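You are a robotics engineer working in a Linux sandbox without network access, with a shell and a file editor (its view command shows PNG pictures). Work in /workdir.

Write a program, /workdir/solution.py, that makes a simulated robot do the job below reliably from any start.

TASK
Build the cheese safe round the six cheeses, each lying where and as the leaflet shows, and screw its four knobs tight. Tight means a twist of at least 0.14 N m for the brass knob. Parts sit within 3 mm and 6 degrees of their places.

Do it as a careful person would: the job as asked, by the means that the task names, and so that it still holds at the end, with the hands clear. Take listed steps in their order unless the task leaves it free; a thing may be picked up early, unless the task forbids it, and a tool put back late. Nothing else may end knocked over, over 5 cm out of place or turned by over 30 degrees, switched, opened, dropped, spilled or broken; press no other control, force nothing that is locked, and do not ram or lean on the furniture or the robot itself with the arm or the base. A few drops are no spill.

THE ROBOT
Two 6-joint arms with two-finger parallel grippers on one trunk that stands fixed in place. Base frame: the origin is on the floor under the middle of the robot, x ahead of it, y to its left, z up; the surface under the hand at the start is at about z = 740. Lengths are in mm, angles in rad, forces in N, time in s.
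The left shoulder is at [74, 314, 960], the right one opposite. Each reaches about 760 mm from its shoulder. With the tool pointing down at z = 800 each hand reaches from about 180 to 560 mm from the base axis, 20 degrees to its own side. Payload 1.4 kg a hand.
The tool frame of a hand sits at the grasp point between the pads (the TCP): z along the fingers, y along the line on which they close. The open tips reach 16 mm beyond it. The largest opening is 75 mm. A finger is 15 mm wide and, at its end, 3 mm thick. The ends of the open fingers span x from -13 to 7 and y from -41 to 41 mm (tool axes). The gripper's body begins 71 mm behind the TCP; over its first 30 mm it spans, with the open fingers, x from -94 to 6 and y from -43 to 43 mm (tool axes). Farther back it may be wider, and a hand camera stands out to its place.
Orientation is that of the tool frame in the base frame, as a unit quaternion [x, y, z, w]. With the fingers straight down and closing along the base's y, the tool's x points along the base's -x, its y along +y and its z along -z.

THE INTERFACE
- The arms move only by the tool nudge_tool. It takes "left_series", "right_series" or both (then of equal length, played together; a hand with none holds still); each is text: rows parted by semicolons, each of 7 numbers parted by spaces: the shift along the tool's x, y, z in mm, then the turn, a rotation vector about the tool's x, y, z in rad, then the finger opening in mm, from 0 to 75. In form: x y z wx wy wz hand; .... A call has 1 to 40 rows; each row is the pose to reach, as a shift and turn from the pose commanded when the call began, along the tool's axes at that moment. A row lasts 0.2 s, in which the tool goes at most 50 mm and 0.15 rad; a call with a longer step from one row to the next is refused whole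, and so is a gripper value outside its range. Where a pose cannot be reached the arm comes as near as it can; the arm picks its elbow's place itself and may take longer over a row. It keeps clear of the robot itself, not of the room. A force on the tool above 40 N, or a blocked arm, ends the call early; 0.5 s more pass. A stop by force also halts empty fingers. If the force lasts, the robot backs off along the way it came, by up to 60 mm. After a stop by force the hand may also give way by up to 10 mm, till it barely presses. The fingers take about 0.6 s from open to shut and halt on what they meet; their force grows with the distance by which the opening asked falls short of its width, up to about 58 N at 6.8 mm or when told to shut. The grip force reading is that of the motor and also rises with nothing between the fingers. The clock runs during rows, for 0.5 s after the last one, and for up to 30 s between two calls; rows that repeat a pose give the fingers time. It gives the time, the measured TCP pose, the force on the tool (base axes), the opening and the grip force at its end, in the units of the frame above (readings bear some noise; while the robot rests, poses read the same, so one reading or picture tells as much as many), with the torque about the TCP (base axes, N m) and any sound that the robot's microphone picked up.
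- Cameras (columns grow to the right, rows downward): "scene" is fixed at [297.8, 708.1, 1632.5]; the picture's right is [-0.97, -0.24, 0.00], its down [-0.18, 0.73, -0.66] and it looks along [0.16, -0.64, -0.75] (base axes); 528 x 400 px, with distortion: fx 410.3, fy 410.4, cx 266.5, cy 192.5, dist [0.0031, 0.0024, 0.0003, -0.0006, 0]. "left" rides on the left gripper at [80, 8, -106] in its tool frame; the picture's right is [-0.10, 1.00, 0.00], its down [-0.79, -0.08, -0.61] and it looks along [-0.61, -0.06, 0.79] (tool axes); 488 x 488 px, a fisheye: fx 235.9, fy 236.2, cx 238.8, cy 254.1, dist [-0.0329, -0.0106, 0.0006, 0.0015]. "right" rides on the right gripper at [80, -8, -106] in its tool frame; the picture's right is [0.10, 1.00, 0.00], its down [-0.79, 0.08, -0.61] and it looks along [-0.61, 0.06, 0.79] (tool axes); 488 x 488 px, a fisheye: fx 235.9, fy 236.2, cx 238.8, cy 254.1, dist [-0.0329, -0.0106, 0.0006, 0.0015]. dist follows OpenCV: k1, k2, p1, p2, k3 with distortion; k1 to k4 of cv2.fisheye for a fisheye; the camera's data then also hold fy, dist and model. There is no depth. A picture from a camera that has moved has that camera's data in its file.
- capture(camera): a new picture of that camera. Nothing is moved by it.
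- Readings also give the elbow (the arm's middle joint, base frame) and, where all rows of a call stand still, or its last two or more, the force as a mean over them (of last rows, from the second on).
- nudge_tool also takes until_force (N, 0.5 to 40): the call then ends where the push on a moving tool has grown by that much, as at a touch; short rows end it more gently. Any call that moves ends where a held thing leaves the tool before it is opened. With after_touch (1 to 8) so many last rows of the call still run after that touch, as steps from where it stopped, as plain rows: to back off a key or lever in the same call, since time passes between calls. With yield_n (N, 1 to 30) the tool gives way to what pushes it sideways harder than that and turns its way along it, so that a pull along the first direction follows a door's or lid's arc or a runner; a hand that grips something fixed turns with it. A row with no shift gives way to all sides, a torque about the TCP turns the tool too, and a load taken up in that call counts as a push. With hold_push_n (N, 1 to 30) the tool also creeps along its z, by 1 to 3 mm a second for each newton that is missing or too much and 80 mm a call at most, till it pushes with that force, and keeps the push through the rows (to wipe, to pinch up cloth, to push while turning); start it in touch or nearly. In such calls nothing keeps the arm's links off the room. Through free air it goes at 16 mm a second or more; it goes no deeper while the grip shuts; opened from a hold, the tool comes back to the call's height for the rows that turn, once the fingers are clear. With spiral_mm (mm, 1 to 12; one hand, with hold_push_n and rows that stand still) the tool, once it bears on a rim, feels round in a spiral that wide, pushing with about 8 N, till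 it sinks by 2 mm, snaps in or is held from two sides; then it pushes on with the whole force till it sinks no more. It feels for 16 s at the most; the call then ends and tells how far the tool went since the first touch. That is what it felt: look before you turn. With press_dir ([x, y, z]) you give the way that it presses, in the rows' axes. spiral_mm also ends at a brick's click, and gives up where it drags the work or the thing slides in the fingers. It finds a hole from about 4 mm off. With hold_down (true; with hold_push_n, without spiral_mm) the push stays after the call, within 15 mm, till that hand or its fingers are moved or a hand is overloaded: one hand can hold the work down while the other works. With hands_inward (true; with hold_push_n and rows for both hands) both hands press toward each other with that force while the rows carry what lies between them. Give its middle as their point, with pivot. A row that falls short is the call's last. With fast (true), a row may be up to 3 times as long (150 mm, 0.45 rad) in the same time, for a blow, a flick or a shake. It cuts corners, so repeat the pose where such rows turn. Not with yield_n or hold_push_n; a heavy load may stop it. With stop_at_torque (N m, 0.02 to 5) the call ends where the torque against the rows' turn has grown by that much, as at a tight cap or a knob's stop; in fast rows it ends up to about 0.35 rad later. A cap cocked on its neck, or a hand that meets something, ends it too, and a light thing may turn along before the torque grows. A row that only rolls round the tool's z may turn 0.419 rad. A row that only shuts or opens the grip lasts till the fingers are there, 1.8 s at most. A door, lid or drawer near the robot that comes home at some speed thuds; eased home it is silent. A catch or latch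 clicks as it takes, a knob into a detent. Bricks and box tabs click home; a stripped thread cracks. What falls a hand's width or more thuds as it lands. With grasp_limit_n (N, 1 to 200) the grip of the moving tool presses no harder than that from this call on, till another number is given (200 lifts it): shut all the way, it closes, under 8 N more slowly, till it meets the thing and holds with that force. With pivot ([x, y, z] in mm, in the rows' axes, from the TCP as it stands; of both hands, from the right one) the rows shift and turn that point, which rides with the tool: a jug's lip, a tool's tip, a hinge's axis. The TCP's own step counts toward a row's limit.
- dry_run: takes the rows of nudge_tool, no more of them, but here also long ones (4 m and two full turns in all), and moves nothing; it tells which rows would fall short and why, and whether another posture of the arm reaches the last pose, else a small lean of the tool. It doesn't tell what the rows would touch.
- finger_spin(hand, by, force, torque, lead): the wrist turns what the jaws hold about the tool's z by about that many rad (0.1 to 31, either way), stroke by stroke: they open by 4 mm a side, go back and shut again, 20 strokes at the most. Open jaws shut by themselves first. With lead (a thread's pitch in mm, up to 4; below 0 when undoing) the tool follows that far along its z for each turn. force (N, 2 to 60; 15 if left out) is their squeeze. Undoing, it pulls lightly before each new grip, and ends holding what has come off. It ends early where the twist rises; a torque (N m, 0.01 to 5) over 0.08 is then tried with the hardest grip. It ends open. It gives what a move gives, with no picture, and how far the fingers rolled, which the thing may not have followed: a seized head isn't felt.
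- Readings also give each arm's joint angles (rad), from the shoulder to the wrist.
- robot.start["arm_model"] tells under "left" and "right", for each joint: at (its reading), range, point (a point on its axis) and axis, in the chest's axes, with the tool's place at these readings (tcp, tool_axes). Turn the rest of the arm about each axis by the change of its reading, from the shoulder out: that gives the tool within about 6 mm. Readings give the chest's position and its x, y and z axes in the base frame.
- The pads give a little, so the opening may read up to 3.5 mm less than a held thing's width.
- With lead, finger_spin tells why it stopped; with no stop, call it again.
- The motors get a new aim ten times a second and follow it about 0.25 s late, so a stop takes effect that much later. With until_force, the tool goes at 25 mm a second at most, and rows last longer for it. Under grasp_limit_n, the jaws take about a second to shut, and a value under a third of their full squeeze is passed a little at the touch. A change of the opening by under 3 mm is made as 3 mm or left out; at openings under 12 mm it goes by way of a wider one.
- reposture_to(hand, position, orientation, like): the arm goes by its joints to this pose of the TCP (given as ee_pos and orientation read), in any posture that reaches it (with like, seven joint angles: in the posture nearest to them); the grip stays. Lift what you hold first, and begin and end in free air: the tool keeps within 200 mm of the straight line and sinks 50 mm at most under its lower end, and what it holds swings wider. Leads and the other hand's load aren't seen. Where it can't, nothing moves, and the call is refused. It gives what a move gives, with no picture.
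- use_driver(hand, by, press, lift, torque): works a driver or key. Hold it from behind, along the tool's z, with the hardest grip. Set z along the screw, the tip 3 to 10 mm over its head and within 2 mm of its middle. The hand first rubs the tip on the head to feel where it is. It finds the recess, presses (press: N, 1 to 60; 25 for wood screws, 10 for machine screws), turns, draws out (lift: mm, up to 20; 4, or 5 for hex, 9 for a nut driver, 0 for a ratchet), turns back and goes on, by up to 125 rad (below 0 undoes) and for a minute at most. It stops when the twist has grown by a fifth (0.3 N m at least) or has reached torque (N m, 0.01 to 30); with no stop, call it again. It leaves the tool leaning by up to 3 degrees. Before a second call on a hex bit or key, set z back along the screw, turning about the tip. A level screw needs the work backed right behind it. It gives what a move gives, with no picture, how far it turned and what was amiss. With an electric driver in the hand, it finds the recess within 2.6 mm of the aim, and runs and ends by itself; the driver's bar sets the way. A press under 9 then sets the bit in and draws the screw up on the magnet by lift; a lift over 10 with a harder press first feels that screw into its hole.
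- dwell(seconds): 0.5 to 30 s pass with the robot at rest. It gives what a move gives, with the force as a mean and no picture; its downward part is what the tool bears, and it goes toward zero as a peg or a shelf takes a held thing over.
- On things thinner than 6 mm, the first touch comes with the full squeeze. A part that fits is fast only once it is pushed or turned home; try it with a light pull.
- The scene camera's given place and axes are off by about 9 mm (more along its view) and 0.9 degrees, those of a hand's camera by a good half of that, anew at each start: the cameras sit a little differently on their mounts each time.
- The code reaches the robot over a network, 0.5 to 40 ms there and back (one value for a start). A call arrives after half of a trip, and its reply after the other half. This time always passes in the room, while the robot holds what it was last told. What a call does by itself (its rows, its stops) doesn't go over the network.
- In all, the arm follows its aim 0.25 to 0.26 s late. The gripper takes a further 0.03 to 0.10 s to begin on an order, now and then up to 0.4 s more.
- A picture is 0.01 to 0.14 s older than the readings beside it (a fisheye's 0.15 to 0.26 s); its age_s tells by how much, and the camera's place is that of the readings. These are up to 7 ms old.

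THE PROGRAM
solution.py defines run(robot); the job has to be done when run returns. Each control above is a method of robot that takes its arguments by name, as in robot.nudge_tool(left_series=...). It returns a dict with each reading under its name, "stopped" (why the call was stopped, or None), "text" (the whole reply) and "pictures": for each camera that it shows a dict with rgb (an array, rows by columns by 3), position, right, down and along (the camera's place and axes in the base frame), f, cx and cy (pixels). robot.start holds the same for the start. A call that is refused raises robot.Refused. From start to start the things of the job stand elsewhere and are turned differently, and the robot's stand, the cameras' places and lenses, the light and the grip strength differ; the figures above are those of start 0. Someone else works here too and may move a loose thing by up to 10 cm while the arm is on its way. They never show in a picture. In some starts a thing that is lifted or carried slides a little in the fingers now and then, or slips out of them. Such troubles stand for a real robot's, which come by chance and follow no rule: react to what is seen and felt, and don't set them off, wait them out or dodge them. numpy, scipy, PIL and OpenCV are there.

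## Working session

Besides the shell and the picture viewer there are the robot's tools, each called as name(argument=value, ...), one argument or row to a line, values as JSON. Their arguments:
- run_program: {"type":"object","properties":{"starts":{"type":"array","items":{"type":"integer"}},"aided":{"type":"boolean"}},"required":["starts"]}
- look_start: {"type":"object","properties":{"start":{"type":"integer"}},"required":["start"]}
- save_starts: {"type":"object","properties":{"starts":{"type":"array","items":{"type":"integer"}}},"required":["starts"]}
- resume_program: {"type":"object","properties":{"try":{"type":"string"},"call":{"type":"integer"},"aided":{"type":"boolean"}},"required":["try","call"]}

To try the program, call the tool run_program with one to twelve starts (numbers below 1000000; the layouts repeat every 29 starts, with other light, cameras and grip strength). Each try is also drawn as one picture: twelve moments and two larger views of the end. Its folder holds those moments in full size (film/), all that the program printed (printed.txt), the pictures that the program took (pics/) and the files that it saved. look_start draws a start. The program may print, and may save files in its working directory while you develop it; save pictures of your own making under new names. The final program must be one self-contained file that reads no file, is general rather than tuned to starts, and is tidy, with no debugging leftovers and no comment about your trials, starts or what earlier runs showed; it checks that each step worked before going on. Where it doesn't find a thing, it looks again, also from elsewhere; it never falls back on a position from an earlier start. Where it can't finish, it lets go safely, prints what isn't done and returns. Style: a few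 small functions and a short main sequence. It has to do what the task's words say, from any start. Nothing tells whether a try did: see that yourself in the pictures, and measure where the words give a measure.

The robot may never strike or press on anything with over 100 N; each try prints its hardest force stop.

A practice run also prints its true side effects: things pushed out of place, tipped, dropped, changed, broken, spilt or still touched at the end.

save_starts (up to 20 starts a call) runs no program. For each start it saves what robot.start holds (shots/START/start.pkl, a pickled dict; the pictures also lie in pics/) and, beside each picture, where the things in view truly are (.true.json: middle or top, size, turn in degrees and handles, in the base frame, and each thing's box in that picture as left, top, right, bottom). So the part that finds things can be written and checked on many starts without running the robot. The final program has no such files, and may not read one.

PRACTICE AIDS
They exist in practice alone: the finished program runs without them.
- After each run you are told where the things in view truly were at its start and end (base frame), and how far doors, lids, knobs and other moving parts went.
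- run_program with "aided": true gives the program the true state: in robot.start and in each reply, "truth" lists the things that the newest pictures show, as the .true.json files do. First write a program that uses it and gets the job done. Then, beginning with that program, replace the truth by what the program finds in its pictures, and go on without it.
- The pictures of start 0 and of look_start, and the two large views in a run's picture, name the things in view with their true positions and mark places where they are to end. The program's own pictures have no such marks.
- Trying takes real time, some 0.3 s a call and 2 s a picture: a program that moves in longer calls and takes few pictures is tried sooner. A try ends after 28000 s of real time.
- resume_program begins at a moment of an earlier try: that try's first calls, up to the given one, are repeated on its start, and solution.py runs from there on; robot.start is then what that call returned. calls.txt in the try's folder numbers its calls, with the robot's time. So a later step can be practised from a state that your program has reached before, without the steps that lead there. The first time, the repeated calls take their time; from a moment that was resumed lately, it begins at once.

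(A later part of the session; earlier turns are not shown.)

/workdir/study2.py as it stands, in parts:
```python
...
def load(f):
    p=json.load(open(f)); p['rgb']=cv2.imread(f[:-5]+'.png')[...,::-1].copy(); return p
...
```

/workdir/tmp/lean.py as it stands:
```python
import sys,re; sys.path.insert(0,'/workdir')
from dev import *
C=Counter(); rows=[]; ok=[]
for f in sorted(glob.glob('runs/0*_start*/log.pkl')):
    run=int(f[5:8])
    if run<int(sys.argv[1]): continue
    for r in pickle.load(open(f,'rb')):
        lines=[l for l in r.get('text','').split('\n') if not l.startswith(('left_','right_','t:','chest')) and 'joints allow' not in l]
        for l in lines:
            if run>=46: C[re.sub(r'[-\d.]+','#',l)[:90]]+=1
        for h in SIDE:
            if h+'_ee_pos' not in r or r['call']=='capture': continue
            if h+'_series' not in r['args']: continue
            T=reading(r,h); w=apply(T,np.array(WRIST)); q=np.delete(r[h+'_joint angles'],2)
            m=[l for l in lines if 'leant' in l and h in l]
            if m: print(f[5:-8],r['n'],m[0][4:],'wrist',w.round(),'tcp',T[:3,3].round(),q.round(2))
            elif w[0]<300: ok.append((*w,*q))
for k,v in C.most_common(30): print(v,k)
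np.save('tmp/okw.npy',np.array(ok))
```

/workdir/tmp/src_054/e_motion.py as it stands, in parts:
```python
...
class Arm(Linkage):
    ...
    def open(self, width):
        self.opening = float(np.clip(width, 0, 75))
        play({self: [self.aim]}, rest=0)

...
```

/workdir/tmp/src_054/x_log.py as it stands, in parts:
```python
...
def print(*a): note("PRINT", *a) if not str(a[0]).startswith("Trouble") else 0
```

run_program(
  starts=[159,165,167,168,169,170,171,172,173,174,175,192],
  aided=true,
)

```text
start 159: the program ran to its end; ended at 2438 s after 1112 calls; force stops 0; side effects: safe knob is still touched; picture: runs/055_start159/film.png
truly, at the start (base frame, mm): marble base middle [599.0, -31.0, 752.0], turned -101.0 degrees; grooved post middle [298.0, 289.0, 820.0], turned 85.0 degrees; grooved post middle [294.0, 239.0, 820.0], turned 85.0 degrees; grooved post middle [290.0, 189.0, 820.0], turned 85.0 degrees; grooved post middle [286.0, 139.0, 820.0], turned 85.0 degrees; short gauze panel middle [409.0, 248.0, 800.0], turned -96.0 degrees; short gauze panel middle [447.0, 244.0, 800.0], turned -96.0 degrees; long gauze panel middle [485.0, 239.0, 800.0], turned -96.0 degrees; long gauze panel middle [523.0, 235.0, 800.0], turned -96.0 degrees; slatted shelf middle [248.0, -358.0, 768.0], turned -89.0 degrees; wooden roof middle [435.0, -424.0, 758.0], turned 81.0 degrees; round white cheese middle [277.0, -212.0, 757.0], turned 110.0 degrees; pyramid cheese middle [359.0, -240.0, 759.0], turned -110.0 degrees; round yellow cheese middle [419.0, 27.0, 753.0], turned 61.0 degrees; heart cheese middle [302.0, -126.0, 752.0], turned -40.0 degrees; log cheese middle [186.0, 32.0, 754.0], turned -125.0 degrees
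truly, at the end (base frame, mm): marble base middle [359.0, -58.0, 752.0], turned -92.0 degrees; grooved post middle [280.0, -155.0, 822.0], turned -4.0 degrees; grooved post middle [431.0, -160.0, 822.0], turned 88.0 degrees; short gauze panel middle [356.0, -157.0, 818.0], turned 178.0 degrees; long gauze panel middle [434.0, -60.0, 818.0], turned -92.0 degrees; slatted shelf middle [359.0, -59.0, 792.0], turned 88.0 degrees; wooden roof middle [359.0, -58.0, 892.0], turned 88.0 degrees; round white cheese middle [358.0, -111.0, 781.0], turned -125.0 degrees; heart cheese middle [358.0, -111.0, 832.0], turned 88.0 degrees; brass knob middle [431.0, -160.0, 901.0], turned 118.0 degrees; brass knob middle [126.0, 143.0, 867.0], turned 108.0 degrees; brass knob middle [280.0, -155.0, 901.0], turned 100.0 degrees; post holder middle [292.0, 214.0, 751.0], turned -95.0 degrees; panel holder middle [467.0, 241.0, 750.0], turned -96.0 degrees; leaflet middle [660.0, -464.0, 873.0], turned -90.0 degrees

start 165: the program ran to its end; ended at 569 s after 253 calls; force stops 0; side effects: none; picture: runs/055_start165/film.png
truly, at the start (base frame, mm): marble base middle [604.0, -155.0, 752.0], turned -90.0 degrees; grooved post middle [496.0, 273.0, 820.0], turned 75.0 degrees; grooved post middle [483.0, 224.0, 820.0], turned 75.0 degrees; grooved post middle [470.0, 176.0, 820.0], turned 75.0 degrees; grooved post middle [457.0, 128.0, 820.0], turned 75.0 degrees; short gauze panel middle [627.0, 139.0, 800.0], turned -65.0 degrees; short gauze panel middle [662.0, 155.0, 800.0], turned -65.0 degrees; long gauze panel middle [696.0, 171.0, 800.0], turned -65.0 degrees; long gauze panel middle [730.0, 187.0, 800.0], turned -65.0 degrees; slatted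 shelf middle [413.0, -534.0, 768.0], turned -88.0 degrees; wooden roof middle [616.0, -439.0, 758.0], turned 87.0 degrees; round white cheese middle [381.0, 16.0, 757.0], turned 102.0 degrees; pyramid cheese middle [466.0, -396.0, 759.0], turned 26.0 degrees; round yellow cheese middle [747.0, -212.0, 753.0], turned 28.0 degrees; heart cheese middle [335.0, -300.0, 752.0], turned -51.0 degrees; log cheese middle [483.0, 26.0, 754.0], turned -82.0 degrees
truly, at the end (base frame, mm): marble base middle [447.0, -61.0, 752.0], turned -91.0 degrees; grooved post middle [496.0, 273.0, 820.0], turned 75.0 degrees; grooved post middle [483.0, 224.0, 820.0], turned 75.0 degrees; grooved post middle [470.0, 176.0, 820.0], turned 75.0 degrees; grooved post middle [457.0, 128.0, 820.0], turned 75.0 degrees; short gauze panel middle [627.0, 139.0, 800.0], turned -65.0 degrees; short gauze panel middle [662.0, 155.0, 800.0], turned -65.0 degrees; long gauze panel middle [696.0, 171.0, 800.0], turned -65.0 degrees; long gauze panel middle [730.0, 187.0, 800.0], turned -65.0 degrees; slatted shelf middle [413.0, -534.0, 768.0], turned -88.0 degrees; wooden roof middle [616.0, -439.0, 758.0], turned 87.0 degrees; round white cheese middle [446.0, -114.0, 781.0], turned 96.0 degrees; pyramid cheese middle [444.0, -61.0, 783.0], turned 89.0 degrees; round yellow cheese middle [792.0, -259.0, 753.0], turned 31.0 degrees; heart cheese middle [335.0, -300.0, 752.0], turned -51.0 degrees; log cheese middle [533.0, 378.0, 754.0], turned -90.0 degrees

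start 167: the program ran to its end; ended at 1481 s after 835 calls; force stops 0; side effects: none; picture: runs/055_start167/film.png
truly, at the start (base frame, mm): marble base middle [573.0, -43.0, 752.0], turned 84.0 degrees; grooved post middle [331.0, 250.0, 820.0], turned 119.0 degrees; grooved post middle [355.0, 207.0, 820.0], turned 119.0 degrees; grooved post middle [380.0, 163.0, 820.0], turned 119.0 degrees; grooved post middle [404.0, 119.0, 820.0], turned 119.0 degrees; short gauze panel middle [522.0, 220.0, 800.0], turned -82.0 degrees; short gauze panel middle [560.0, 225.0, 800.0], turned -82.0 degrees; long gauze panel middle [598.0, 230.0, 800.0], turned -82.0 degrees; long gauze panel middle [635.0, 236.0, 800.0], turned -82.0 degrees; slatted shelf middle [269.0, -507.0, 768.0], turned -86.0 degrees; wooden roof middle [453.0, -384.0, 758.0], turned -84.0 degrees; round white cheese middle [220.0, 106.0, 757.0], turned -152.0 degrees; pyramid cheese middle [408.0, -2.0, 759.0], turned 159.0 degrees; round yellow cheese middle [363.0, -175.0, 753.0], turned -31.0 degrees; heart cheese middle [290.0, -310.0, 752.0], turned 15.0 degrees; log cheese middle [224.0, 272.0, 754.0], turned -21.0 degrees
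truly, at the end (base frame, mm): marble base middle [394.0, -95.0, 752.0], turned 60.0 degrees; grooved post middle [509.0, -46.0, 822.0], turned 150.0 degrees; grooved post middle [279.0, -144.0, 822.0], turned -31.0 degrees; grooved post middle [409.0, -219.0, 822.0], turned 59.0 degrees; grooved post middle [379.0, 29.0, 823.0], turned -120.0 degrees; short gauze panel middle [444.0, -8.0, 818.0], turned -30.0 degrees; short gauze panel middle [344.0, -182.0, 818.0], turned -30.0 degrees; long gauze panel middle [330.0, -57.0, 818.0], turned -119.0 degrees; long gauze panel middle [459.0, -132.0, 818.0], turned -120.0 degrees; slatted shelf middle [394.0, -95.0, 792.0], turned 60.0 degrees; wooden roof middle [393.0, -96.0, 893.0], turned -120.0 degrees; round white cheese middle [369.0, -141.0, 781.0], turned 118.0 degrees; round yellow cheese middle [419.0, -52.0, 777.0], turned -25.0 degrees; heart cheese middle [367.0, -140.0, 832.0], turned 60.0 degrees; square cheese middle [420.0, -51.0, 832.0], turned -30.0 degrees; brass knob middle [379.0, 29.0, 901.0], turned 142.0 degrees

start 168: the program ran to its end; ended at 3158 s after 1775 calls; force stops 0; side effects: none; picture: runs/055_start168/film.png
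truly, at the start (base frame, mm): marble base middle [664.0, -109.0, 752.0], turned -97.0 degrees; grooved post middle [473.0, 201.0, 820.0], turned 92.0 degrees; grooved post middle [475.0, 151.0, 820.0], turned 92.0 degrees; grooved post middle [477.0, 101.0, 820.0], turned 92.0 degrees; grooved post middle [479.0, 51.0, 820.0], turned 92.0 degrees; short gauze panel middle [598.0, 170.0, 800.0], turned -86.0 degrees; short gauze panel middle [636.0, 173.0, 800.0], turned -86.0 degrees; long gauze panel middle [674.0, 175.0, 800.0], turned -86.0 degrees; long gauze panel middle [712.0, 178.0, 800.0], turned -86.0 degrees; slatted shelf middle [411.0, -531.0, 768.0], turned -93.0 degrees; wooden roof middle [627.0, -532.0, 758.0], turned -107.0 degrees; round white cheese middle [458.0, -209.0, 757.0], turned -129.0 degrees; pyramid cheese middle [518.0, -312.0, 759.0], turned 131.0 degrees; round yellow cheese middle [380.0, -32.0, 753.0], turned 33.0 degrees; heart cheese middle [374.0, -354.0, 752.0], turned 115.0 degrees; log cheese middle [482.0, -32.0, 754.0], turned -63.0 degrees
truly, at the end (base frame, mm): marble base middle [441.0, -147.0, 752.0], turned -90.0 degrees; grooved post middle [367.0, -46.0, 822.0], turned -90.0 degrees; grooved post middle [517.0, -47.0, 822.0], turned 180.0 degrees; grooved post middle [515.0, -247.0, 822.0], turned 89.0 degrees; grooved post middle [365.0, -247.0, 822.0], turned -1.0 degrees; short gauze panel middle [442.0, -46.0, 818.0], turned 0.0 degrees; short gauze panel middle [441.0, -247.0, 818.0], turned 0.0 degrees; long gauze panel middle [366.0, -147.0, 818.0], turned -91.0 degrees; long gauze panel middle [516.0, -146.0, 818.0], turned -90.0 degrees; slatted shelf middle [441.0, -147.0, 792.0], turned 90.0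 degrees; wooden roof middle [440.0, -148.0, 892.0], turned -90.0 degrees; round white cheese middle [441.0, -199.0, 781.0], turned 28.0 degrees; brass knob middle [515.0, -247.0, 901.0], turned -171.0 degrees; brass knob middle [429.0, -172.0, 897.0], turned 97.0 degrees; brass knob middle [367.0, -46.0, 901.0], turned -16.0 degrees; brass knob middle [365.0, -247.0, 901.0], turned 43.0 degrees

start 169: the program ran to its end; ended at 1728 s after 925 calls; force stops 0; side effects: none; picture: runs/055_start169/film.png
truly, at the start (base frame, mm): marble base middle [629.0, 14.0, 752.0], turned 93.0 degrees; grooved post middle [446.0, 435.0, 820.0], turned 94.0 degrees; grooved post middle [450.0, 386.0, 820.0], turned 94.0 degrees; grooved post middle [453.0, 336.0, 820.0], turned 94.0 degrees; grooved post middle [457.0, 286.0, 820.0], turned 94.0 degrees; short gauze panel middle [567.0, 287.0, 800.0], turned -76.0 degrees; short gauze panel middle [604.0, 297.0, 800.0], turned -76.0 degrees; long gauze panel middle [641.0, 306.0, 800.0], turned -76.0 degrees; long gauze panel middle [678.0, 315.0, 800.0], turned -76.0 degrees; slatted shelf middle [400.0, -353.0, 768.0], turned 91.0 degrees; wooden roof middle [594.0, -318.0, 758.0], turned -94.0 degrees; round white cheese middle [348.0, 121.0, 757.0], turned -36.0 degrees; pyramid cheese middle [400.0, -129.0, 759.0], turned -140.0 degrees; round yellow cheese middle [430.0, 133.0, 753.0], turned -42.0 degrees; heart cheese middle [318.0, -57.0, 752.0], turned -92.0 degrees; log cheese middle [336.0, 288.0, 754.0], turned 176.0 degrees
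truly, at the end (base frame, mm): marble base middle [384.0, 29.0, 752.0], turned 89.0 degrees; grooved post middle [311.0, 130.0, 823.0], turned -91.0 degrees; grooved post middle [461.0, 127.0, 822.0], turned 179.0 degrees; grooved post middle [457.0, -73.0, 823.0], turned 88.0 degrees; short gauze panel middle [383.0, -71.0, 818.0], turned -2.0 degrees; short gauze panel middle [386.0, 128.0, 818.0], turned -1.0 degrees; long gauze panel middle [309.0, 30.0, 818.0], turned -91.0 degrees; long gauze panel middle [459.0, 27.0, 818.0], turned -91.0 degrees; slatted shelf middle [385.0, 28.0, 792.0], turned -91.0 degrees; wooden roof middle [383.0, 27.0, 893.0], turned -91.0 degrees; round white cheese middle [383.0, -24.0, 781.0], turned 173.0 degrees; round yellow cheese middle [385.0, 80.0, 777.0], turned -105.0 degrees; brass knob middle [461.0, 127.0, 901.0], turned -46.0 degrees; brass knob middle [311.0, 131.0, 901.0], turned 155.0 degrees; brass knob middle [457.0, -73.0, 901.0], turned 2.0 degrees; post holder middle [451.0, 361.0, 751.0], turned -86.0 degrees

start 170: the program ran to its end; ended at 1914 s after 1031 calls; force stops 0; side effects: none; picture: runs/055_start170/film.png
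truly, at the start (base frame, mm): marble base middle [652.0, -14.0, 752.0], turned 87.0 degrees; grooved post middle [380.0, 302.0, 820.0], turned 97.0 degrees; grooved post middle [386.0, 253.0, 820.0], turned 97.0 degrees; grooved post middle [392.0, 203.0, 820.0], turned 97.0 degrees; grooved post middle [398.0, 153.0, 820.0], turned 97.0 degrees; short gauze panel middle [516.0, 263.0, 800.0], turned -95.0 degrees; short gauze panel middle [553.0, 260.0, 800.0], turned -95.0 degrees; long gauze panel middle [591.0, 257.0, 800.0], turned -95.0 degrees; long gauze panel middle [629.0, 254.0, 800.0], turned -95.0 degrees; slatted shelf middle [406.0, -490.0, 768.0], turned 95.0 degrees; wooden roof middle [536.0, -258.0, 758.0], turned -3.0 degrees; round white cheese middle [280.0, 151.0, 757.0], turned -131.0 degrees; pyramid cheese middle [343.0, -151.0, 759.0], turned -69.0 degrees; round yellow cheese middle [379.0, 28.0, 753.0], turned -13.0 degrees; heart cheese middle [376.0, -65.0, 752.0], turned -8.0 degrees; log cheese middle [464.0, -61.0, 754.0], turned 157.0 degrees
truly, at the end (base frame, mm): marble base middle [372.0, -23.0, 752.0], turned 91.0 degrees; grooved post middle [295.0, 77.0, 822.0], turned -89.0 degrees; grooved post middle [298.0, -124.0, 822.0], turned 1.0 degrees; grooved post middle [448.0, -122.0, 822.0], turned 90.0 degrees; short gauze panel middle [373.0, -123.0, 818.0], turned -179.0 degrees; short gauze panel middle [370.0, 77.0, 818.0], turned -179.0 degrees; long gauze panel middle [447.0, -22.0, 818.0], turned 91.0 degrees; long gauze panel middle [297.0, -24.0, 818.0], turned 91.0 degrees; slatted shelf middle [373.0, -23.0, 792.0], turned -89.0 degrees; wooden roof middle [371.0, -22.0, 892.0], turned 91.0 degrees;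 round white cheese middle [373.0, -75.0, 781.0], turned -124.0 degrees; pyramid cheese middle [370.0, -24.0, 783.0], turned -89.0 degrees; heart cheese middle [372.0, -75.0, 832.0], turned 91.0 degrees; log cheese middle [373.0, -24.0, 834.0], turned 91.0 degrees; brass knob middle [448.0, -122.0, 901.0], turned 67.0 degrees; brass knob middle [298.0, -124.0, 901.0], turned 138.0 degrees

start 171: the program ran to its end; ended at 1923 s after 927 calls; force stops 0; side effects: none; picture: runs/055_start171/film.png
truly, at the start (base frame, mm): marble base middle [559.0, -53.0, 752.0], turned 6.0 degrees; grooved post middle [400.0, 369.0, 820.0], turned 83.0 degrees; grooved post middle [394.0, 320.0, 820.0], turned 83.0 degrees; grooved post middle [388.0, 270.0, 820.0], turned 83.0 degrees; grooved post middle [382.0, 220.0, 820.0], turned 83.0 degrees; short gauze panel middle [496.0, 271.0, 800.0], turned -107.0 degrees; short gauze panel middle [532.0, 261.0, 800.0], turned -107.0 degrees; long gauze panel middle [568.0, 250.0, 800.0], turned -107.0 degrees; long gauze panel middle [605.0, 239.0, 800.0], turned -107.0 degrees; slatted shelf middle [381.0, -467.0, 768.0], turned -83.0 degrees; wooden roof middle [561.0, -374.0, 758.0], turned -92.0 degrees; round white cheese middle [306.0, 240.0, 757.0], turned 177.0 degrees; pyramid cheese middle [367.0, 29.0, 759.0], turned 12.0 degrees; round yellow cheese middle [306.0, -76.0, 753.0], turned 0.0 degrees; heart cheese middle [312.0, -312.0, 752.0], turned -143.0 degrees; log cheese middle [292.0, 319.0, 754.0], turned -153.0 degrees
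truly, at the end (base frame, mm): marble base middle [374.0, 9.0, 752.0], turned 3.0 degrees; grooved post middle [277.0, -71.0, 822.0], turned 3.0 degrees; grooved post middle [270.0, 79.0, 822.0], turned -87.0 degrees; grooved post middle [478.0, -61.0, 822.0], turned 91.0 degrees; short gauze panel middle [274.0, 5.0, 818.0], turned 93.0 degrees; short gauze panel middle [474.0, 14.0, 818.0], turned 94.0 degrees; long gauze panel middle [377.0, -66.0, 818.0], turned -177.0 degrees; slatted shelf middle [374.0, 9.0, 792.0], turned 3.0 degrees; wooden roof middle [373.0, 8.0, 892.0], turned 3.0 degrees; brass knob middle [478.0, -61.0, 901.0], turned -178.0 degrees; brass knob middle [470.0, 88.0, 901.0], turned -55.0 degrees; brass knob middle [138.0, -108.0, 57.0], turned 158.0 degrees; brass knob middle [447.0, -155.0, 751.0], turned 34.0 degrees; post holder middle [391.0, 295.0, 751.0], turned -97.0 degrees; panel holder middle [549.0, 260.0, 750.0], turned -124.0 degrees

start 172: the program ran to its end; ended at 2205 s after 1329 calls; force stops 0; side effects: none; picture: runs/055_start172/film.png
truly, at the start (base frame, mm): marble base middle [506.0, -176.0, 752.0], turned 178.0 degrees; grooved post middle [433.0, 289.0, 820.0], turned 69.0 degrees; grooved post middle [415.0, 242.0, 820.0], turned 69.0 degrees; grooved post middle [397.0, 195.0, 820.0], turned 69.0 degrees; grooved post middle [379.0, 149.0, 820.0], turned 69.0 degrees; short gauze panel middle [521.0, 69.0, 800.0], turned -87.0 degrees; short gauze panel middle [559.0, 71.0, 800.0], turned -87.0 degrees; long gauze panel middle [596.0, 73.0, 800.0], turned -87.0 degrees; long gauze panel middle [634.0, 75.0, 800.0], turned -87.0 degrees; slatted shelf middle [313.0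, -531.0, 768.0], turned -91.0 degrees; wooden roof middle [510.0, -484.0, 758.0], turned -94.0 degrees; round white cheese middle [441.0, -24.0, 757.0], turned -153.0 degrees; pyramid cheese middle [317.0, -264.0, 759.0], turned 143.0 degrees; round yellow cheese middle [249.0, -350.0, 753.0], turned -37.0 degrees; heart cheese middle [342.0, -362.0, 752.0], turned -85.0 degrees; log cheese middle [340.0, 60.0, 754.0], turned -95.0 degrees
truly, at the end (base frame, mm): marble base middle [394.0, -98.0, 752.0], turned 121.0 degrees; grooved post middle [278.0, -51.0, 822.0], turned -59.0 degrees; grooved post middle [511.0, -146.0, 822.0], turned 121.0 degrees; grooved post middle [407.0, 27.0, 822.0], turned -149.0 degrees; grooved post middle [382.0, -223.0, 822.0], turned 31.0 degrees; short gauze panel middle [446.0, -184.0, 818.0], turned -149.0 degrees; short gauze panel middle [342.0, -13.0, 818.0], turned 30.0 degrees; long gauze panel middle [459.0, -60.0, 818.0], turned -59.0 degrees; long gauze panel middle [329.0, -136.0, 818.0], turned -59.0 degrees; slatted shelf middle [394.0, -98.0, 792.0], turned -59.0 degrees; wooden roof middle [394.0, -98.0, 892.0], turned -59.0 degrees; round white cheese middle [367.0, -54.0, 781.0], turned -151.0 degrees; pyramid cheese middle [393.0, -98.0, 783.0], turned 121.0 degrees; heart cheese middle [367.0, -54.0, 832.0], turned -58.0 degrees; brass knob middle [511.0, -146.0, 901.0], turned 121.0 degrees; brass knob middle [473.0, -298.0, 751.0], turned -57.0 degrees

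start 173: the program ran to its end; ended at 1618 s after 903 calls; force stops 0; side effects: none; picture: runs/055_start173/film.png
truly, at the start (base frame, mm): marble base middle [622.0, -30.0, 752.0], turned -95.0 degrees; grooved post middle [486.0, 379.0, 820.0], turned 93.0 degrees; grooved post middle [489.0, 330.0, 820.0], turned 93.0 degrees; grooved post middle [491.0, 280.0, 820.0], turned 93.0 degrees; grooved post middle [494.0, 230.0, 820.0], turned 93.0 degrees; short gauze panel middle [626.0, 283.0, 800.0], turned -116.0 degrees; short gauze panel middle [660.0, 266.0, 800.0], turned -116.0 degrees; long gauze panel middle [695.0, 249.0, 800.0], turned -116.0 degrees; long gauze panel middle [729.0, 233.0, 800.0], turned -116.0 degrees; slatted shelf middle [439.0, -441.0, 768.0], turned -93.0 degrees; wooden roof middle [621.0, -397.0, 758.0], turned 87.0 degrees; round white cheese middle [456.0, -155.0, 757.0], turned 102.0 degrees; pyramid cheese middle [545.0, -208.0, 759.0], turned -16.0 degrees; round yellow cheese middle [448.0, -20.0, 753.0], turned 5.0 degrees; heart cheese middle [475.0, -295.0, 752.0], turned 19.0 degrees; log cheese middle [469.0, 146.0, 754.0], turned -6.0 degrees
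truly, at the end (base frame, mm): marble base middle [440.0, 30.0, 752.0], turned -91.0 degrees; grooved post middle [363.0, -68.0, 822.0], turned -2.0 degrees; grooved post middle [367.0, 132.0, 822.0], turned -91.0 degrees; grooved post middle [517.0, 129.0, 822.0], turned 179.0 degrees; grooved post middle [513.0, -71.0, 822.0], turned 89.0 degrees; short gauze panel middle [441.0, 130.0, 818.0], turned 179.0 degrees; short gauze panel middle [438.0, -70.0, 818.0], turned 179.0 degrees; long gauze panel middle [516.0, 29.0, 818.0], turned 89.0 degrees; slatted shelf middle [441.0, 31.0, 792.0], turned 89.0 degrees; wooden roof middle [439.0, 30.0, 892.0], turned 89.0 degrees; round white cheese middle [438.0, -22.0, 781.0], turned 169.0 degrees; round yellow cheese middle [442.0, 82.0, 777.0], turned -58.0 degrees; brass knob middle [514.0, -71.0, 901.0], turned 164.0 degrees; brass knob middle [367.0, 132.0, 901.0], turned 34.0 degrees; brass knob middle [363.0, -68.0, 901.0], turned 109.0 degrees; brass knob middle [517.0, 129.0, 901.0], turned -26.0 degrees

start 174: the program ran to its end; ended at 2757 s after 1314 calls; force stops 0; side effects: safe knob on the floor; picture: runs/055_start174/film.png
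truly, at the start (base frame, mm): marble base middle [688.0, 15.0, 752.0], turned 176.0 degrees; grooved post middle [494.0, 318.0, 820.0], turned 89.0 degrees; grooved post middle [493.0, 268.0, 820.0], turned 89.0 degrees; grooved post middle [492.0, 218.0, 820.0], turned 89.0 degrees; grooved post middle [492.0, 168.0, 820.0], turned 89.0 degrees; short gauze panel middle [573.0, 240.0, 800.0], turned -90.0 degrees; short gauze panel middle [611.0, 240.0, 800.0], turned -90.0 degrees; long gauze panel middle [649.0, 240.0, 800.0], turned -90.0 degrees; long gauze panel middle [687.0, 240.0, 800.0], turned -90.0 degrees; slatted shelf middle [450.0, -453.0, 768.0], turned -79.0 degrees; wooden roof middle [652.0, -372.0, 758.0], turned -86.0 degrees; round white cheese middle [382.0, 12.0, 757.0], turned 42.0 degrees; pyramid cheese middle [488.0, -164.0, 759.0], turned -23.0 degrees; round yellow cheese middle [667.0, -190.0, 753.0], turned 17.0 degrees; heart cheese middle [461.0, -298.0, 752.0], turned -179.0 degrees; log cheese middle [486.0, -50.0, 754.0], turned 41.0 degrees
truly, at the end (base frame, mm): marble base middle [436.0, -37.0, 752.0], turned 91.0 degrees; grooved post middle [358.0, 61.0, 822.0], turned -89.0 degrees; grooved post middle [509.0, 65.0, 822.0], turned -179.0 degrees; grooved post middle [513.0, -135.0, 822.0], turned 92.0 degrees; grooved post middle [363.0, -138.0, 822.0], turned 1.0 degrees; short gauze panel middle [434.0, 63.0, 818.0], turned 2.0 degrees; short gauze panel middle [438.0, -137.0, 818.0], turned 1.0 degrees; long gauze panel middle [360.0, -38.0, 818.0], turned -89.0 degrees; long gauze panel middle [511.0, -35.0, 818.0], turned -89.0 degrees; slatted shelf middle [436.0, -37.0, 792.0], turned 91.0 degrees; wooden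 roof middle [436.0, -38.0, 892.0], turned -88.0 degrees; round white cheese middle [434.0, 16.0, 781.0], turned -19.0 degrees; round yellow cheese middle [436.0, -89.0, 777.0], turned 140.0 degrees; square cheese middle [438.0, -90.0, 832.0], turned 1.0 degrees; brass knob middle [195.0, 193.0, 11.0], turned 173.0 degrees; brass knob middle [363.0, -138.0, 901.0], turned -164.0 degrees

start 175: the program ran to its end; ended at 1983 s after 1126 calls; force stops 1, the hardest at 40 N; side effects: none; picture: runs/055_start175/film.png
truly, at the start (base frame, mm): marble base middle [575.0, -81.0, 752.0], turned -179.0 degrees; grooved post middle [405.0, 282.0, 820.0], turned 105.0 degrees; grooved post middle [419.0, 234.0, 820.0], turned 105.0 degrees; grooved post middle [432.0, 186.0, 820.0], turned 105.0 degrees; grooved post middle [445.0, 138.0, 820.0], turned 105.0 degrees; short gauze panel middle [591.0, 199.0, 800.0], turned -93.0 degrees; short gauze panel middle [629.0, 197.0, 800.0], turned -93.0 degrees; long gauze panel middle [667.0, 195.0, 800.0], turned -93.0 degrees; long gauze panel middle [705.0, 193.0, 800.0], turned -93.0 degrees; slatted shelf middle [356.0, -467.0, 768.0], turned 93.0 degrees; wooden roof middle [540.0, -345.0, 758.0], turned -96.0 degrees; round white cheese middle [384.0, -103.0, 757.0], turned 70.0 degrees; pyramid cheese middle [285.0, -211.0, 759.0], turned 158.0 degrees; round yellow cheese middle [272.0, -326.0, 753.0], turned 0.0 degrees; heart cheese middle [394.0, -295.0, 752.0], turned 76.0 degrees; log cheese middle [393.0, -206.0, 754.0], turned 165.0 degrees
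truly, at the end (base frame, mm): marble base middle [388.0, -60.0, 752.0], turned -178.0 degrees; grooved post middle [285.0, 11.0, 822.0], turned -88.0 degrees; grooved post middle [485.0, 18.0, 822.0], turned -178.0 degrees; grooved post middle [291.0, -139.0, 822.0], turned 2.0 degrees; grooved post middle [491.0, -131.0, 822.0], turned 93.0 degrees; short gauze panel middle [288.0, -64.0, 818.0], turned -88.0 degrees; short gauze panel middle [488.0, -57.0, 818.0], turned -88.0 degrees; long gauze panel middle [386.0, 15.0, 818.0], turned 2.0 degrees; long gauze panel middle [390.0, -135.0, 818.0], turned 2.0 degrees; slatted shelf middle [388.0, -60.0, 792.0], turned -177.0 degrees; wooden roof middle [387.0, -61.0, 892.0], turned 2.0 degrees; round white cheese middle [335.0, -63.0, 781.0], turned 125.0 degrees; pyramid cheese middle [387.0, -61.0, 783.0], turned 93.0 degrees; round yellow cheese middle [440.0, -58.0, 777.0], turned -55.0 degrees; heart cheese middle [337.0, -63.0, 832.0], turned 3.0 degrees; log cheese middle [388.0, -62.0, 834.0], turned -177.0 degrees

start 192: the program ran to its end; ended at 4081 s after 1594 calls; force stops 0; side effects: safe knob on the floor; picture: runs/055_start192/film.png
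truly, at the start (base frame, mm): marble base middle [567.0, -95.0, 752.0], turned 167.0 degrees; grooved post middle [434.0, 371.0, 820.0], turned 120.0 degrees; grooved post middle [459.0, 328.0, 820.0], turned 120.0 degrees; grooved post middle [485.0, 285.0, 820.0], turned 120.0 degrees; grooved post middle [510.0, 241.0, 820.0], turned 120.0 degrees; short gauze panel middle [621.0, 233.0, 800.0], turned -92.0 degrees; short gauze panel middle [659.0, 232.0, 800.0], turned -92.0 degrees; long gauze panel middle [697.0, 230.0, 800.0], turned -92.0 degrees; long gauze panel middle [735.0, 229.0, 800.0], turned -92.0 degrees; slatted shelf middle [371.0, -440.0, 768.0], turned -83.0 degrees; wooden roof middle [578.0, -333.0, 758.0], turned 177.0 degrees; round white cheese middle [390.0, -102.0, 757.0], turned -95.0 degrees; pyramid cheese middle [556.0, 64.0, 759.0], turned 4.0 degrees; round yellow cheese middle [381.0, -307.0, 753.0], turned 8.0 degrees; heart cheese middle [408.0, 62.0, 752.0], turned -1.0 degrees; log cheese middle [372.0, 143.0, 754.0], turned -87.0 degrees
truly, at the end (base frame, mm): marble base middle [427.0, -24.0, 752.0], turned 107.0 degrees; grooved post middle [326.0, 51.0, 822.0], turned -73.0 degrees; grooved post middle [470.0, 93.0, 822.0], turned -163.0 degrees; grooved post middle [528.0, -98.0, 822.0], turned 107.0 degrees; grooved post middle [384.0, -141.0, 822.0], turned 14.0 degrees; short gauze panel middle [456.0, -120.0, 818.0], turned 17.0 degrees; long gauze panel middle [500.0, -2.0, 818.0], turned -73.0 degrees; long gauze panel middle [356.0, -46.0, 818.0], turned -73.0 degrees; slatted shelf middle [429.0, -24.0, 792.0], turned 107.0 degrees; wooden roof middle [426.0, -25.0, 892.0], turned -73.0 degrees; round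 white cheese middle [442.0, -75.0, 781.0], turned 46.0 degrees; heart cheese middle [443.0, -74.0, 832.0], turned 107.0 degrees; brass knob middle [355.0, 231.0, 751.0], turned -64.0 degrees; brass knob middle [347.0, 454.0, 751.0], turned -43.0 degrees; brass knob middle [528.0, -98.0, 901.0], turned 159.0 degrees; post holder middle [472.0, 306.0, 751.0], turned -60.0 degrees
```

```bash
cd /workdir; for s in 159 165 167 168 169 170 171 172 173 174 175 192; do echo "== $s"; grep -E "TROUBLE|trouble|EXP|DONE|Trace" runs/055_start$s/notes.txt | cut -c1-110 | head -24; done; python tmp/lean.py 55 | grep -i leant | cut -c1-200
```

```text
== 159
[  73   236] TROUBLE stopped in row 9 (left hand): the held thing left the tool; the commanded pose is now the
[ 138   381] TROUBLE stopped in row 6 (right hand): the held thing left the tool; the commanded pose is now th
[ 839  1641] EXP DROP 14 [549.66 260.91 866.84]
[ 841  1644] trouble the held thing left the tool
[ 842  1645] TROUBLE the held thing left the tool
[ 965  1902] EXP DROP 16 [ 106.56  115.64 1074.82]
[ 967  1904] trouble the held thing left the tool
[ 968  1905] TROUBLE the held thing left the tool
[1111  2428] NOT DONE the knob is nowhere to be seen
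== 165
[ 242   518] TROUBLE the yellow is not where it should be
[ 252   534] TROUBLE the yellow is out of reach
[ 252   534] TROUBLE the yellow is out of reach
[ 252   534] TROUBLE the yellow is out of reach
[ 252   534] TROUBLE the yellow is out of reach
[ 252   534] TROUBLE the yellow is out of reach
[ 252   534] TROUBLE the yellow is out of reach
[ 252   534] TROUBLE the yellow is out of reach
[ 252   534] NOT DONE a step failed time and again
== 167
[  49   125] TROUBLE the yellow is not where it should be
[ 728  1216] EXP DROP 10 [532.71 380.05 803.75]
[ 730  1219] trouble the held thing left the tool
[ 731  1220] TROUBLE the held thing left the tool
[ 816  1388] EXP DROP 39 [374.07  32.47 933.18]
[ 818  1391] trouble the held thing left the tool
[ 819  1392] TROUBLE the held thing left the tool
[ 834  1466] ALL DONE
== 168
[ 198   413] trouble stopped in row 7 (right hand): the held thing left the tool; the commanded pose is now th
[ 199   414] TROUBLE stopped in row 7 (right hand): the held thing left the tool; the commanded pose is now th
[ 603  1054] TROUBLE stopped in row 10 (left hand): the held thing left the tool; the commanded pose is now th
[ 626  1127] TROUBLE stopped in row 5 (left hand): the held thing left the tool; the commanded pose is now the
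[ 894  1564] EXP DROP 26 [ 371.9  -194.63 1080.84]
[ 896  1566] trouble the held thing left the tool
[ 897  1567] TROUBLE the held thing left the tool
[1103  2187] EXP DROP 20 [461.37 176.83 861.93]
[1105  2190] trouble the held thing left the tool
[1106  2191] TROUBLE the held thing left the tool
[1367  2535] trouble the knob won't go in
[1576  2743] trouble the knob won't go in
[1578  2745] TROUBLE the knob won't go in
[1773  3150] ALL DONE
== 169
[  89   197] TROUBLE the square is not where it should be
[ 723  1228] EXP DROP 21 [410.45 171.43 937.34]
[ 725  1230] trouble the held thing left the tool
[ 726  1231] TROUBLE the held thing left the tool
[ 854  1554] EXP DROP 13 [386.79 199.37 867.83]
[ 856  1557] trouble the held thing left the tool
[ 857  1558] TROUBLE the held thing left the tool
[ 924  1722] ALL DONE
== 170
[ 766  1297] EXP DROP 39 [ 295.68 -113.74  938.19]
[ 768  1300] trouble the held thing left the tool
[ 769  1301] TROUBLE the held thing left the tool
[ 830  1441] trouble the knob has slid too far in the fingers
[ 833  1447] trouble a pose was out of reach
[ 834  1448] TROUBLE a pose was out of reach
[ 958  1690] EXP DROP 28 [328.95 139.77 924.36]
[ 960  1693] trouble the held thing left the tool
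[ 961  1694] TROUBLE the held thing left the tool
[1030  1906] ALL DONE
== 171
[  29    85] TROUBLE the pyramid is not where it should be
[ 727  1329] trouble stopped in row 10 (left hand): the held thing left the tool; the commanded pose is now th
[ 728  1330] TROUBLE stopped in row 10 (left hand): the held thing left the tool; the commanded pose is now th
[ 808  1542] EXP DROP 26 [485.43 189.85 915.99]
[ 810  1545] trouble the held thing left the tool
[ 811  1546] TROUBLE the held thing left the tool
[ 891  1765] EXP DROP 10 [ 286.87 -213.46  845.17]
[ 893  1768] trouble the held thing left the tool
[ 894  1769] TROUBLE the held thing left the tool
[ 926  1885] TROUBLE the knob is out of reach
[ 926  1885] TROUBLE the knob is out of reach
[ 926  1885] TROUBLE the knob is out of reach
[ 926  1885] TROUBLE the knob is out of reach
[ 926  1885] TROUBLE the knob is out of reach
[ 926  1885] TROUBLE the knob is out of reach
[ 926  1885] TROUBLE the knob is out of reach
[ 926  1885] NOT DONE a step failed time and again
== 172
[  57   137] TROUBLE stopped in row 5 (left hand): the held thing left the tool; the commanded pose is now the
[  84   233] TROUBLE stopped in row 25 (left hand): the held thing left the tool; the commanded pose is now th
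[ 793  1405] EXP DROP 34 [ 376.76 -207.8   980.99]
[ 795  1408] trouble the held thing left the tool
[ 796  1408] TROUBLE the held thing left the tool
[ 818  1489] TROUBLE stopped in row 5 (right hand): the held thing left the tool; the commanded pose is now th
[1089  1896] trouble the knob won't go in
[1304  2116] trouble the knob won't go in
[1305  2117] TROUBLE the knob won't go in
[1328  2174] TROUBLE the post is out of reach
[1328  2174] TROUBLE the post is out of reach
[1328  2174] TROUBLE the post is out of reach
[1328  2174] TROUBLE the post is out of reach
[1328  2174] TROUBLE the post is out of reach
[1328  2174] NOT DONE a step failed time and again
== 173
[ 714  1219] EXP DROP 24 [560.19 213.15 905.13]
[ 716  1222] trouble the held thing left the tool
[ 717  1223] TROUBLE the held thing left the tool
[ 819  1411] EXP DROP 29 [358.4  154.79 939.54]
[ 821  1413] trouble the held thing left the tool
[ 822  1414] TROUBLE the held thing left the tool
[ 902  1611] ALL DONE
== 174
[  76   165] TROUBLE stopped in row 5 (right hand): the held thing left the tool; the commanded pose is now th
[ 680  1319] TROUBLE stopped in row 5 (left hand): the held thing left the tool; the commanded pose is now the
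[ 814  1551] trouble the short has slid too far in the fingers
[ 818  1556] trouble the short has slid too far in the fingers
[ 819  1558] TROUBLE the short has slid too far in the fingers
[1028  1862] EXP DROP 28 [428.32 -72.51 956.7 ]
[1030  1864] trouble the held thing left the tool
[1031  1865] TROUBLE the held thing left the tool
[1130  2061] EXP DROP 35 [358.42  69.47 928.96]
[1132  2064] trouble the held thing left the tool
[1133  2065] TROUBLE the held thing left the tool
[1313  2746] NOT DONE the knob is nowhere to be seen
== 175
[ 598   977] trouble a corner of the panel has missed its groove
[ 701  1128] trouble the long has slid too far in the fingers
[ 705  1135] trouble the long has slid too far in the fingers
[ 706  1138] TROUBLE the long has slid too far in the fingers
[ 837  1341] EXP DROP 21 [497.43 250.05 863.85]
[ 839  1344] trouble the held thing left the tool
[ 840  1345] TROUBLE the held thing left the tool
[ 958  1676] EXP DROP 28 [ 275.13  -34.12 1156.5 ]
[ 960  1679] trouble the held thing left the tool
[ 961  1680] TROUBLE the held thing left the tool
[1125  1976] ALL DONE
== 192
[ 463   853] TROUBLE stopped in row 5 (right hand): the held thing left the tool; the commanded pose is now th
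[ 492   943] TROUBLE stopped in row 5 (right hand): the held thing left the tool; the commanded pose is now th
[ 701  1322] TROUBLE stopped in row 5 (left hand): the held thing left the tool; the commanded pose is now the
[ 940  1752] trouble stopped in row 11 (right hand): the held thing left the tool; the commanded pose is now t
[ 941  1753] TROUBLE stopped in row 11 (right hand): the held thing left the tool; the commanded pose is now t
[1017  1902] EXP DROP 29 [ 355.45 -164.96  958.6 ]
[1019  1904] trouble the held thing left the tool
[1020  1905] TROUBLE the held thing left the tool
[1088  2172] TROUBLE the knob is not where it should be
[1172  2500] TROUBLE the knob is not where it should be
[1280  2888] TROUBLE the knob is not where it should be
[1361  3198] TROUBLE the knob is not where it should be
[1441  3502] TROUBLE the knob is not where it should be
[1521  3799] TROUBLE the knob is not where it should be
[1593  4075] TROUBLE the knob is not where it should be
[1593  4075] NOT DONE a step failed time and again
```

```bash
cd /workdir && W=150 ./show.sh 55 172 793 905 | grep -v "step" | head -70; cat show.sh
```

```text
[ 793  1405] EXP DROP 34 [ 376.76 -207.8   980.99]
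[ 795  1408] trouble the held thing left the tool
[ 796  1408] TROUBLE the held thing left the tool
[ 801  1421] CHECKPOINT look801
[ 801  1421] SEARCH knob [ 378. -211.  897.]  [ 382.3 -207.5  885.2    0.     0.    -0.4] 0.04
[ 810  1458] CHECKPOINT look810
[ 810  1458] SEARCH knob [ 382. -207.  896.] close [ 382.1 -210.1  885.2   -0.     0.     1.6] 0.03
[ 810  1458] PICK knob 5.13 right tilt 19.97 w 22.0 [ 382.1 -210.1] 0.03 -> [ 447.  -298.   740.1    0.     0.   -60. ] 0.26 20.0
[ 812  1481]   see right 0.68: knob 0.74/38  
[ 812  1481]   moved [-0.  -0.1  0.1 -0.1  0.  -0.1]
[ 814  1484]   at grasp [ 0.2 -0.2 -0.7 -0.1 -0.  -0.1] lag [-1.39 -1.54 -0.15]
[ 815  1485]   grip 20.7 40.4 [-0.9  -1.44 -0.32]
[ 817  1488] !! stopped in row 5 (right hand): the held thing left the tool; the commanded pose is now the measured one []
[ 818  1489] TROUBLE stopped in row 5 (right hand): the held thing left the tool; the commanded pose is now the measured one
[ 824  1502] CHECKPOINT look824
[ 824  1502] SEARCH knob [ 380. -212.  896.]  [ 381.9 -207.6  880.     5.3    5.1    0.2] 7.37
[ 833  1539] CHECKPOINT look833
[ 833  1539] SEARCH knob [ 383. -209.  891.] close [ 379.3 -207.6  896.1  -64.5   72.    64.8] 89.79
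[ 833  1539] PICK knob 9.07 left tilt 50.0 w 22 [ 379.3 -207.6] 89.79 -> [342.  350.6 742.4 -10.1  10.1  89.6] 12.86 -26.93
[ 836  1571]   see left 0.57: knob 0.62/36  
[ 836  1571]   moved [-0.  -0.4 -0.3  0.9 -0.2  0. ]
[ 840  1577]   at grasp [-0.3  0.1 -0.4 -0.3  0.3 -0. ] lag [ 1.28  1.45 -1.92]
[ 841  1579]   grip 20.9 35.5 [ 1.37  1.46 -1.93]
[ 844  1582]   see left 0.66: knob 0.72/35  
[ 844  1582]   in hand [-0.07 -0.13 -1.05 -1.47  1.8   0.29] lag [1.15 1.12 1.01] 20.9 35.1
[ 844  1582] PUT DOWN knob [ 281.1   81.2  742.4   16.8    4.5 -149.2]
[ 850  1598]   over [-0.6 -0.   2.2 -0.1  0.1 -0.2]
[ 851  1600]   down [ 0.5 -0.1 -0.5 -0.  -0.3  0.1] lag [-0.63  1.31 -1.71] tool [  -5.5   -0.1   19.  -169.3   -0.1  -61.2]
[ 853  1602]   left at [ 0.  0.  0.  0.  0. -0.]
[ 857  1612] CHECKPOINT look857
[ 857  1612] SEARCH knob [281.  81. 740.]  [279.9  80.7 740.2   0.   -0.    0. ] 0.01
[ 866  1644] CHECKPOINT look866
[ 866  1644] SEARCH knob [280.  81. 751.] close [279.6  80.7 740.4  -0.   -0.   -1.1] 0.02
[ 866  1644] CHECKPOINT knob866
[ 866  1644] PICK knob 1.94 right tilt 20.0 w 22.0 [279.6  80.7] 0.0 -> [ 377.5 -222.3  890.4   -0.    -0.  -119.2] 0.26 20.01
[ 869  1664]   see right 0.82: knob 0.88/40  
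[ 869  1664]   moved [-0.1 -0.7  0.2 -0.2  0.   0.1]
[ 871  1668]   at grasp [ 0.3  0.2  0.6  0.1  0.2 -0. ] lag [-0.06 -0.54 -1.26]
[ 872  1669]   grip 20.9 40.4 [ 0.36 -0.55 -0.84]
[ 875  1672]   see right 0.66: knob 0.72/36  
[ 875  1672]   in hand [-0.81 -0.14 -0.2   0.11  0.34 -0.05] lag [-0.17  0.98  2.41] 20.9 39.9
[ 877  1680]   see right 0.57: knob 0.61/35  
[ 877  1680]   see right 0.80: base 0.94/30 roof 0.83/110 post 0.71/16 knob 0.72/39  
[ 877  1680]   over [ 0.5  0.6 20.5  1.  -0.5  0.4]
[ 879  1682]   see right 0.61: knob 0.66/34  
[ 879  1682]   see right 0.80: base 0.94/31 roof 0.83/105 knob 0.69/39  
[ 882  1686]   try -0.21 0.34 [-0.8 -0.4  8.8 -0.2 -0.   0.1]
[ 887  1690]   see right 0.62: knob 0.68/33  
[ 887  1690]   see right 0.80: base 0.94/31 roof 0.82/101 knob 0.71/39  
[ 887  1690]    -> [-0.4 -0.   6.6  0.5  0.3  0.1] [ 0.56 -0.12 -4.69]
[ 890  1693]   see right 0.57: knob 0.62/35  
[ 890  1693]   see right 0.77: base 0.94/31 roof 0.83/109 post 0.27/15 knob 0.70/39  
[ 890  1693]   over [ 0.6 -0.2 20.   0.1 -0.2 -0.1]
[ 892  1695]   see right 0.64: knob 0.69/34  
[ 892  1695]   see right 0.81: base 0.94/32 roof 0.83/106 knob 0.70/39  
[ 895  1699]   try -0.21 0.34 [-0.4 -0.1  8.9  0.1 -0.1  0.1]
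[ 900  1704]   see right 0.60: knob 0.66/33  
[ 900  1704]   see right 0.80: base 0.94/31 roof 0.82/100 knob 0.71/39  
[ 900  1704]    -> [-0.   0.3  6.8  0.5  0.2 -0.1] [ 0.5  -0.57 -4.98]
[ 903  1707]   see right 0.56: knob 0.61/35  
[ 903  1707]   see right 0.80: base 0.94/32 roof 0.84/110 post 0.54/18 knob 0.74/39  
[ 903  1707]   over [ 0.4 -0.6 21.4 -0.2 -0.2 -0.2]
[ 905  1708]   see right 0.62: knob 0.68/33  
[ 905  1708]   see right 0.79: base 0.94/32 roof 0.81/110 post 0.61/6 knob 0.70/39  
#!/bin/bash
# show.sh run start from to
awk -v a=$3 -v b=$4 '{n=substr($0,2,4)+0} n>=a && n<=b' /workdir/runs/$(printf %03d $1)_start$2/notes.txt | grep -vE "offers|aim anew|hauled" | sed 's/finger. [0-9./]* //g' | cut -c1-${W:-150}
```

```bash
cd /workdir && cat > tmp/tr.py <<'E'
import sys,pickle,numpy as np
run,s,name=sys.argv[1:4]; a,b=(int(sys.argv[4]),int(sys.argv[5])) if len(sys.argv)>4 else (0,1e9)
L=pickle.load(open('runs/%03d_start%s/log.pkl'%(int(run),s),'rb')); seen=[]
for r in L:
    T=r.get('truth') or []
    T=T['things'] if isinstance(T,dict) else T
    for t in T:
        if name in t['name']:
            c=np.array(t['centre'])
            if not any(np.linalg.norm(c-o)<1.5 for o in seen):
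                seen.append(c)
                if a<=r['n']<=b: print(r['n'],c.round(1),t['foot_top_z'],t['yaw'],t.get('size'))
E
python tmp/tr.py 55 165 yellow; python tmp/tr.py 55 172 knob 790 900; W=130 ./show.sh 55 165 20 252 | grep -E "PICK|SEARCH|site|PULL|glance"
```

```text
1 [ 747. -212.  753.] [740.0, 766.0] 28.0 [46.0, 46.0, 26.0]
241 [ 792. -259.  753.] [740.0, 766.0] 31.0 [46.0, 46.0, 26.0]
[  31    91] SEARCH heart [ 240. -100.  740.]  [ 330.1 -302.9  740.    -0.    -0.   -48.8] 0.04
[  37   115] SEARCH heart [ 330. -303.  752.] close [ 330.3 -302.5  740.2    0.    -0.   -49.9] 0.04
[  37   115] site [ 599.3 -156.9  740.1   -0.1   -0.1   90.4] 240.18 -> [428. -58. 740.   0.   0.  90.] 47.94 735
[  37   115] PICK white 4.91 right tilt 20.04 w 46.0 [375.6  14.5] 0.05 -> [ 426. -319.  740.   -0.   -0. -150.] 0.26 20.0
[  56   175] PICK log 5.12 left tilt 19.93 w 32 [477.6  24.7] 0.07 -> [531. 374. 740.   0.   0.  90.] 0.26 20.0
[  74   211] PICK square 4.79 left tilt 19.85 w 46.0 [ 365.4 -120.1] 0.18 -> [405. 353. 740.   0.   0. 150.] 0.26 20.0
[  92   245] PICK knob 4.55 right tilt 19.96 w 22.0 [ 433.  -129.8] 0.04 -> [ 384.  -382.   740.1   -0.    -0.  -120. ] 0.26 20.0
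[ 110   279] PULL 5 (np.int64(92), np.int64(100)) 1.67
[ 110   279] PICK knob 5.94 left tilt 0.04 w 22.0 [387.   92.3] 0.04 -> [447.  437.  740.1   0.    0.   30. ] 0.26 -0.0
[ 131   319] PICK knob 5.48 right tilt 19.94 w 22.0 [ 445.7 -245.1] 0.08 -> [ 405.  -676.   740.1   -0.    -0.  -120. ] 0.26 20.0
[ 187   409] site [441.6 -62.4 740.1  -0.   -0.   88.8] 44.15 -> [441.6 -62.4 740.1  -0.   -0.   88.8] 44.15 734
[ 187   409] PICK pyramid 1.32 right tilt 30.04 w 46.0 [ 462.4 -398.1] 0.08 -> [441.6 -62.4 764.1  -0.   -0.   88.8] 0.26 30.03
[ 210   471] PICK white 1.43 right tilt 20.05 w 46.0 [ 425.3 -317.6] 0.05 -> [ 440.6 -114.5  764.2   -0.     0.    -1.2] 0.26 19.9
[ 240   512] PICK yellow 7.46 right tilt 50.03 w 46.0 [ 743.1 -214.3] 0.03 -> [442.6 -10.5 764.2  -0.    0.   88.8] 0.26 49.95
[ 242   518]   glance yellow 0.07 62
[ 246   524] SEARCH yellow [ 743. -214.  740.]  [ 784.9 -261.3  740.    -0.    -0.     0.5] 0.01
[ 252   534] SEARCH yellow [ 785. -261.  753.] close [ 787.5 -260.5  739.3   -0.    -0.3    2.2] 0.25
```

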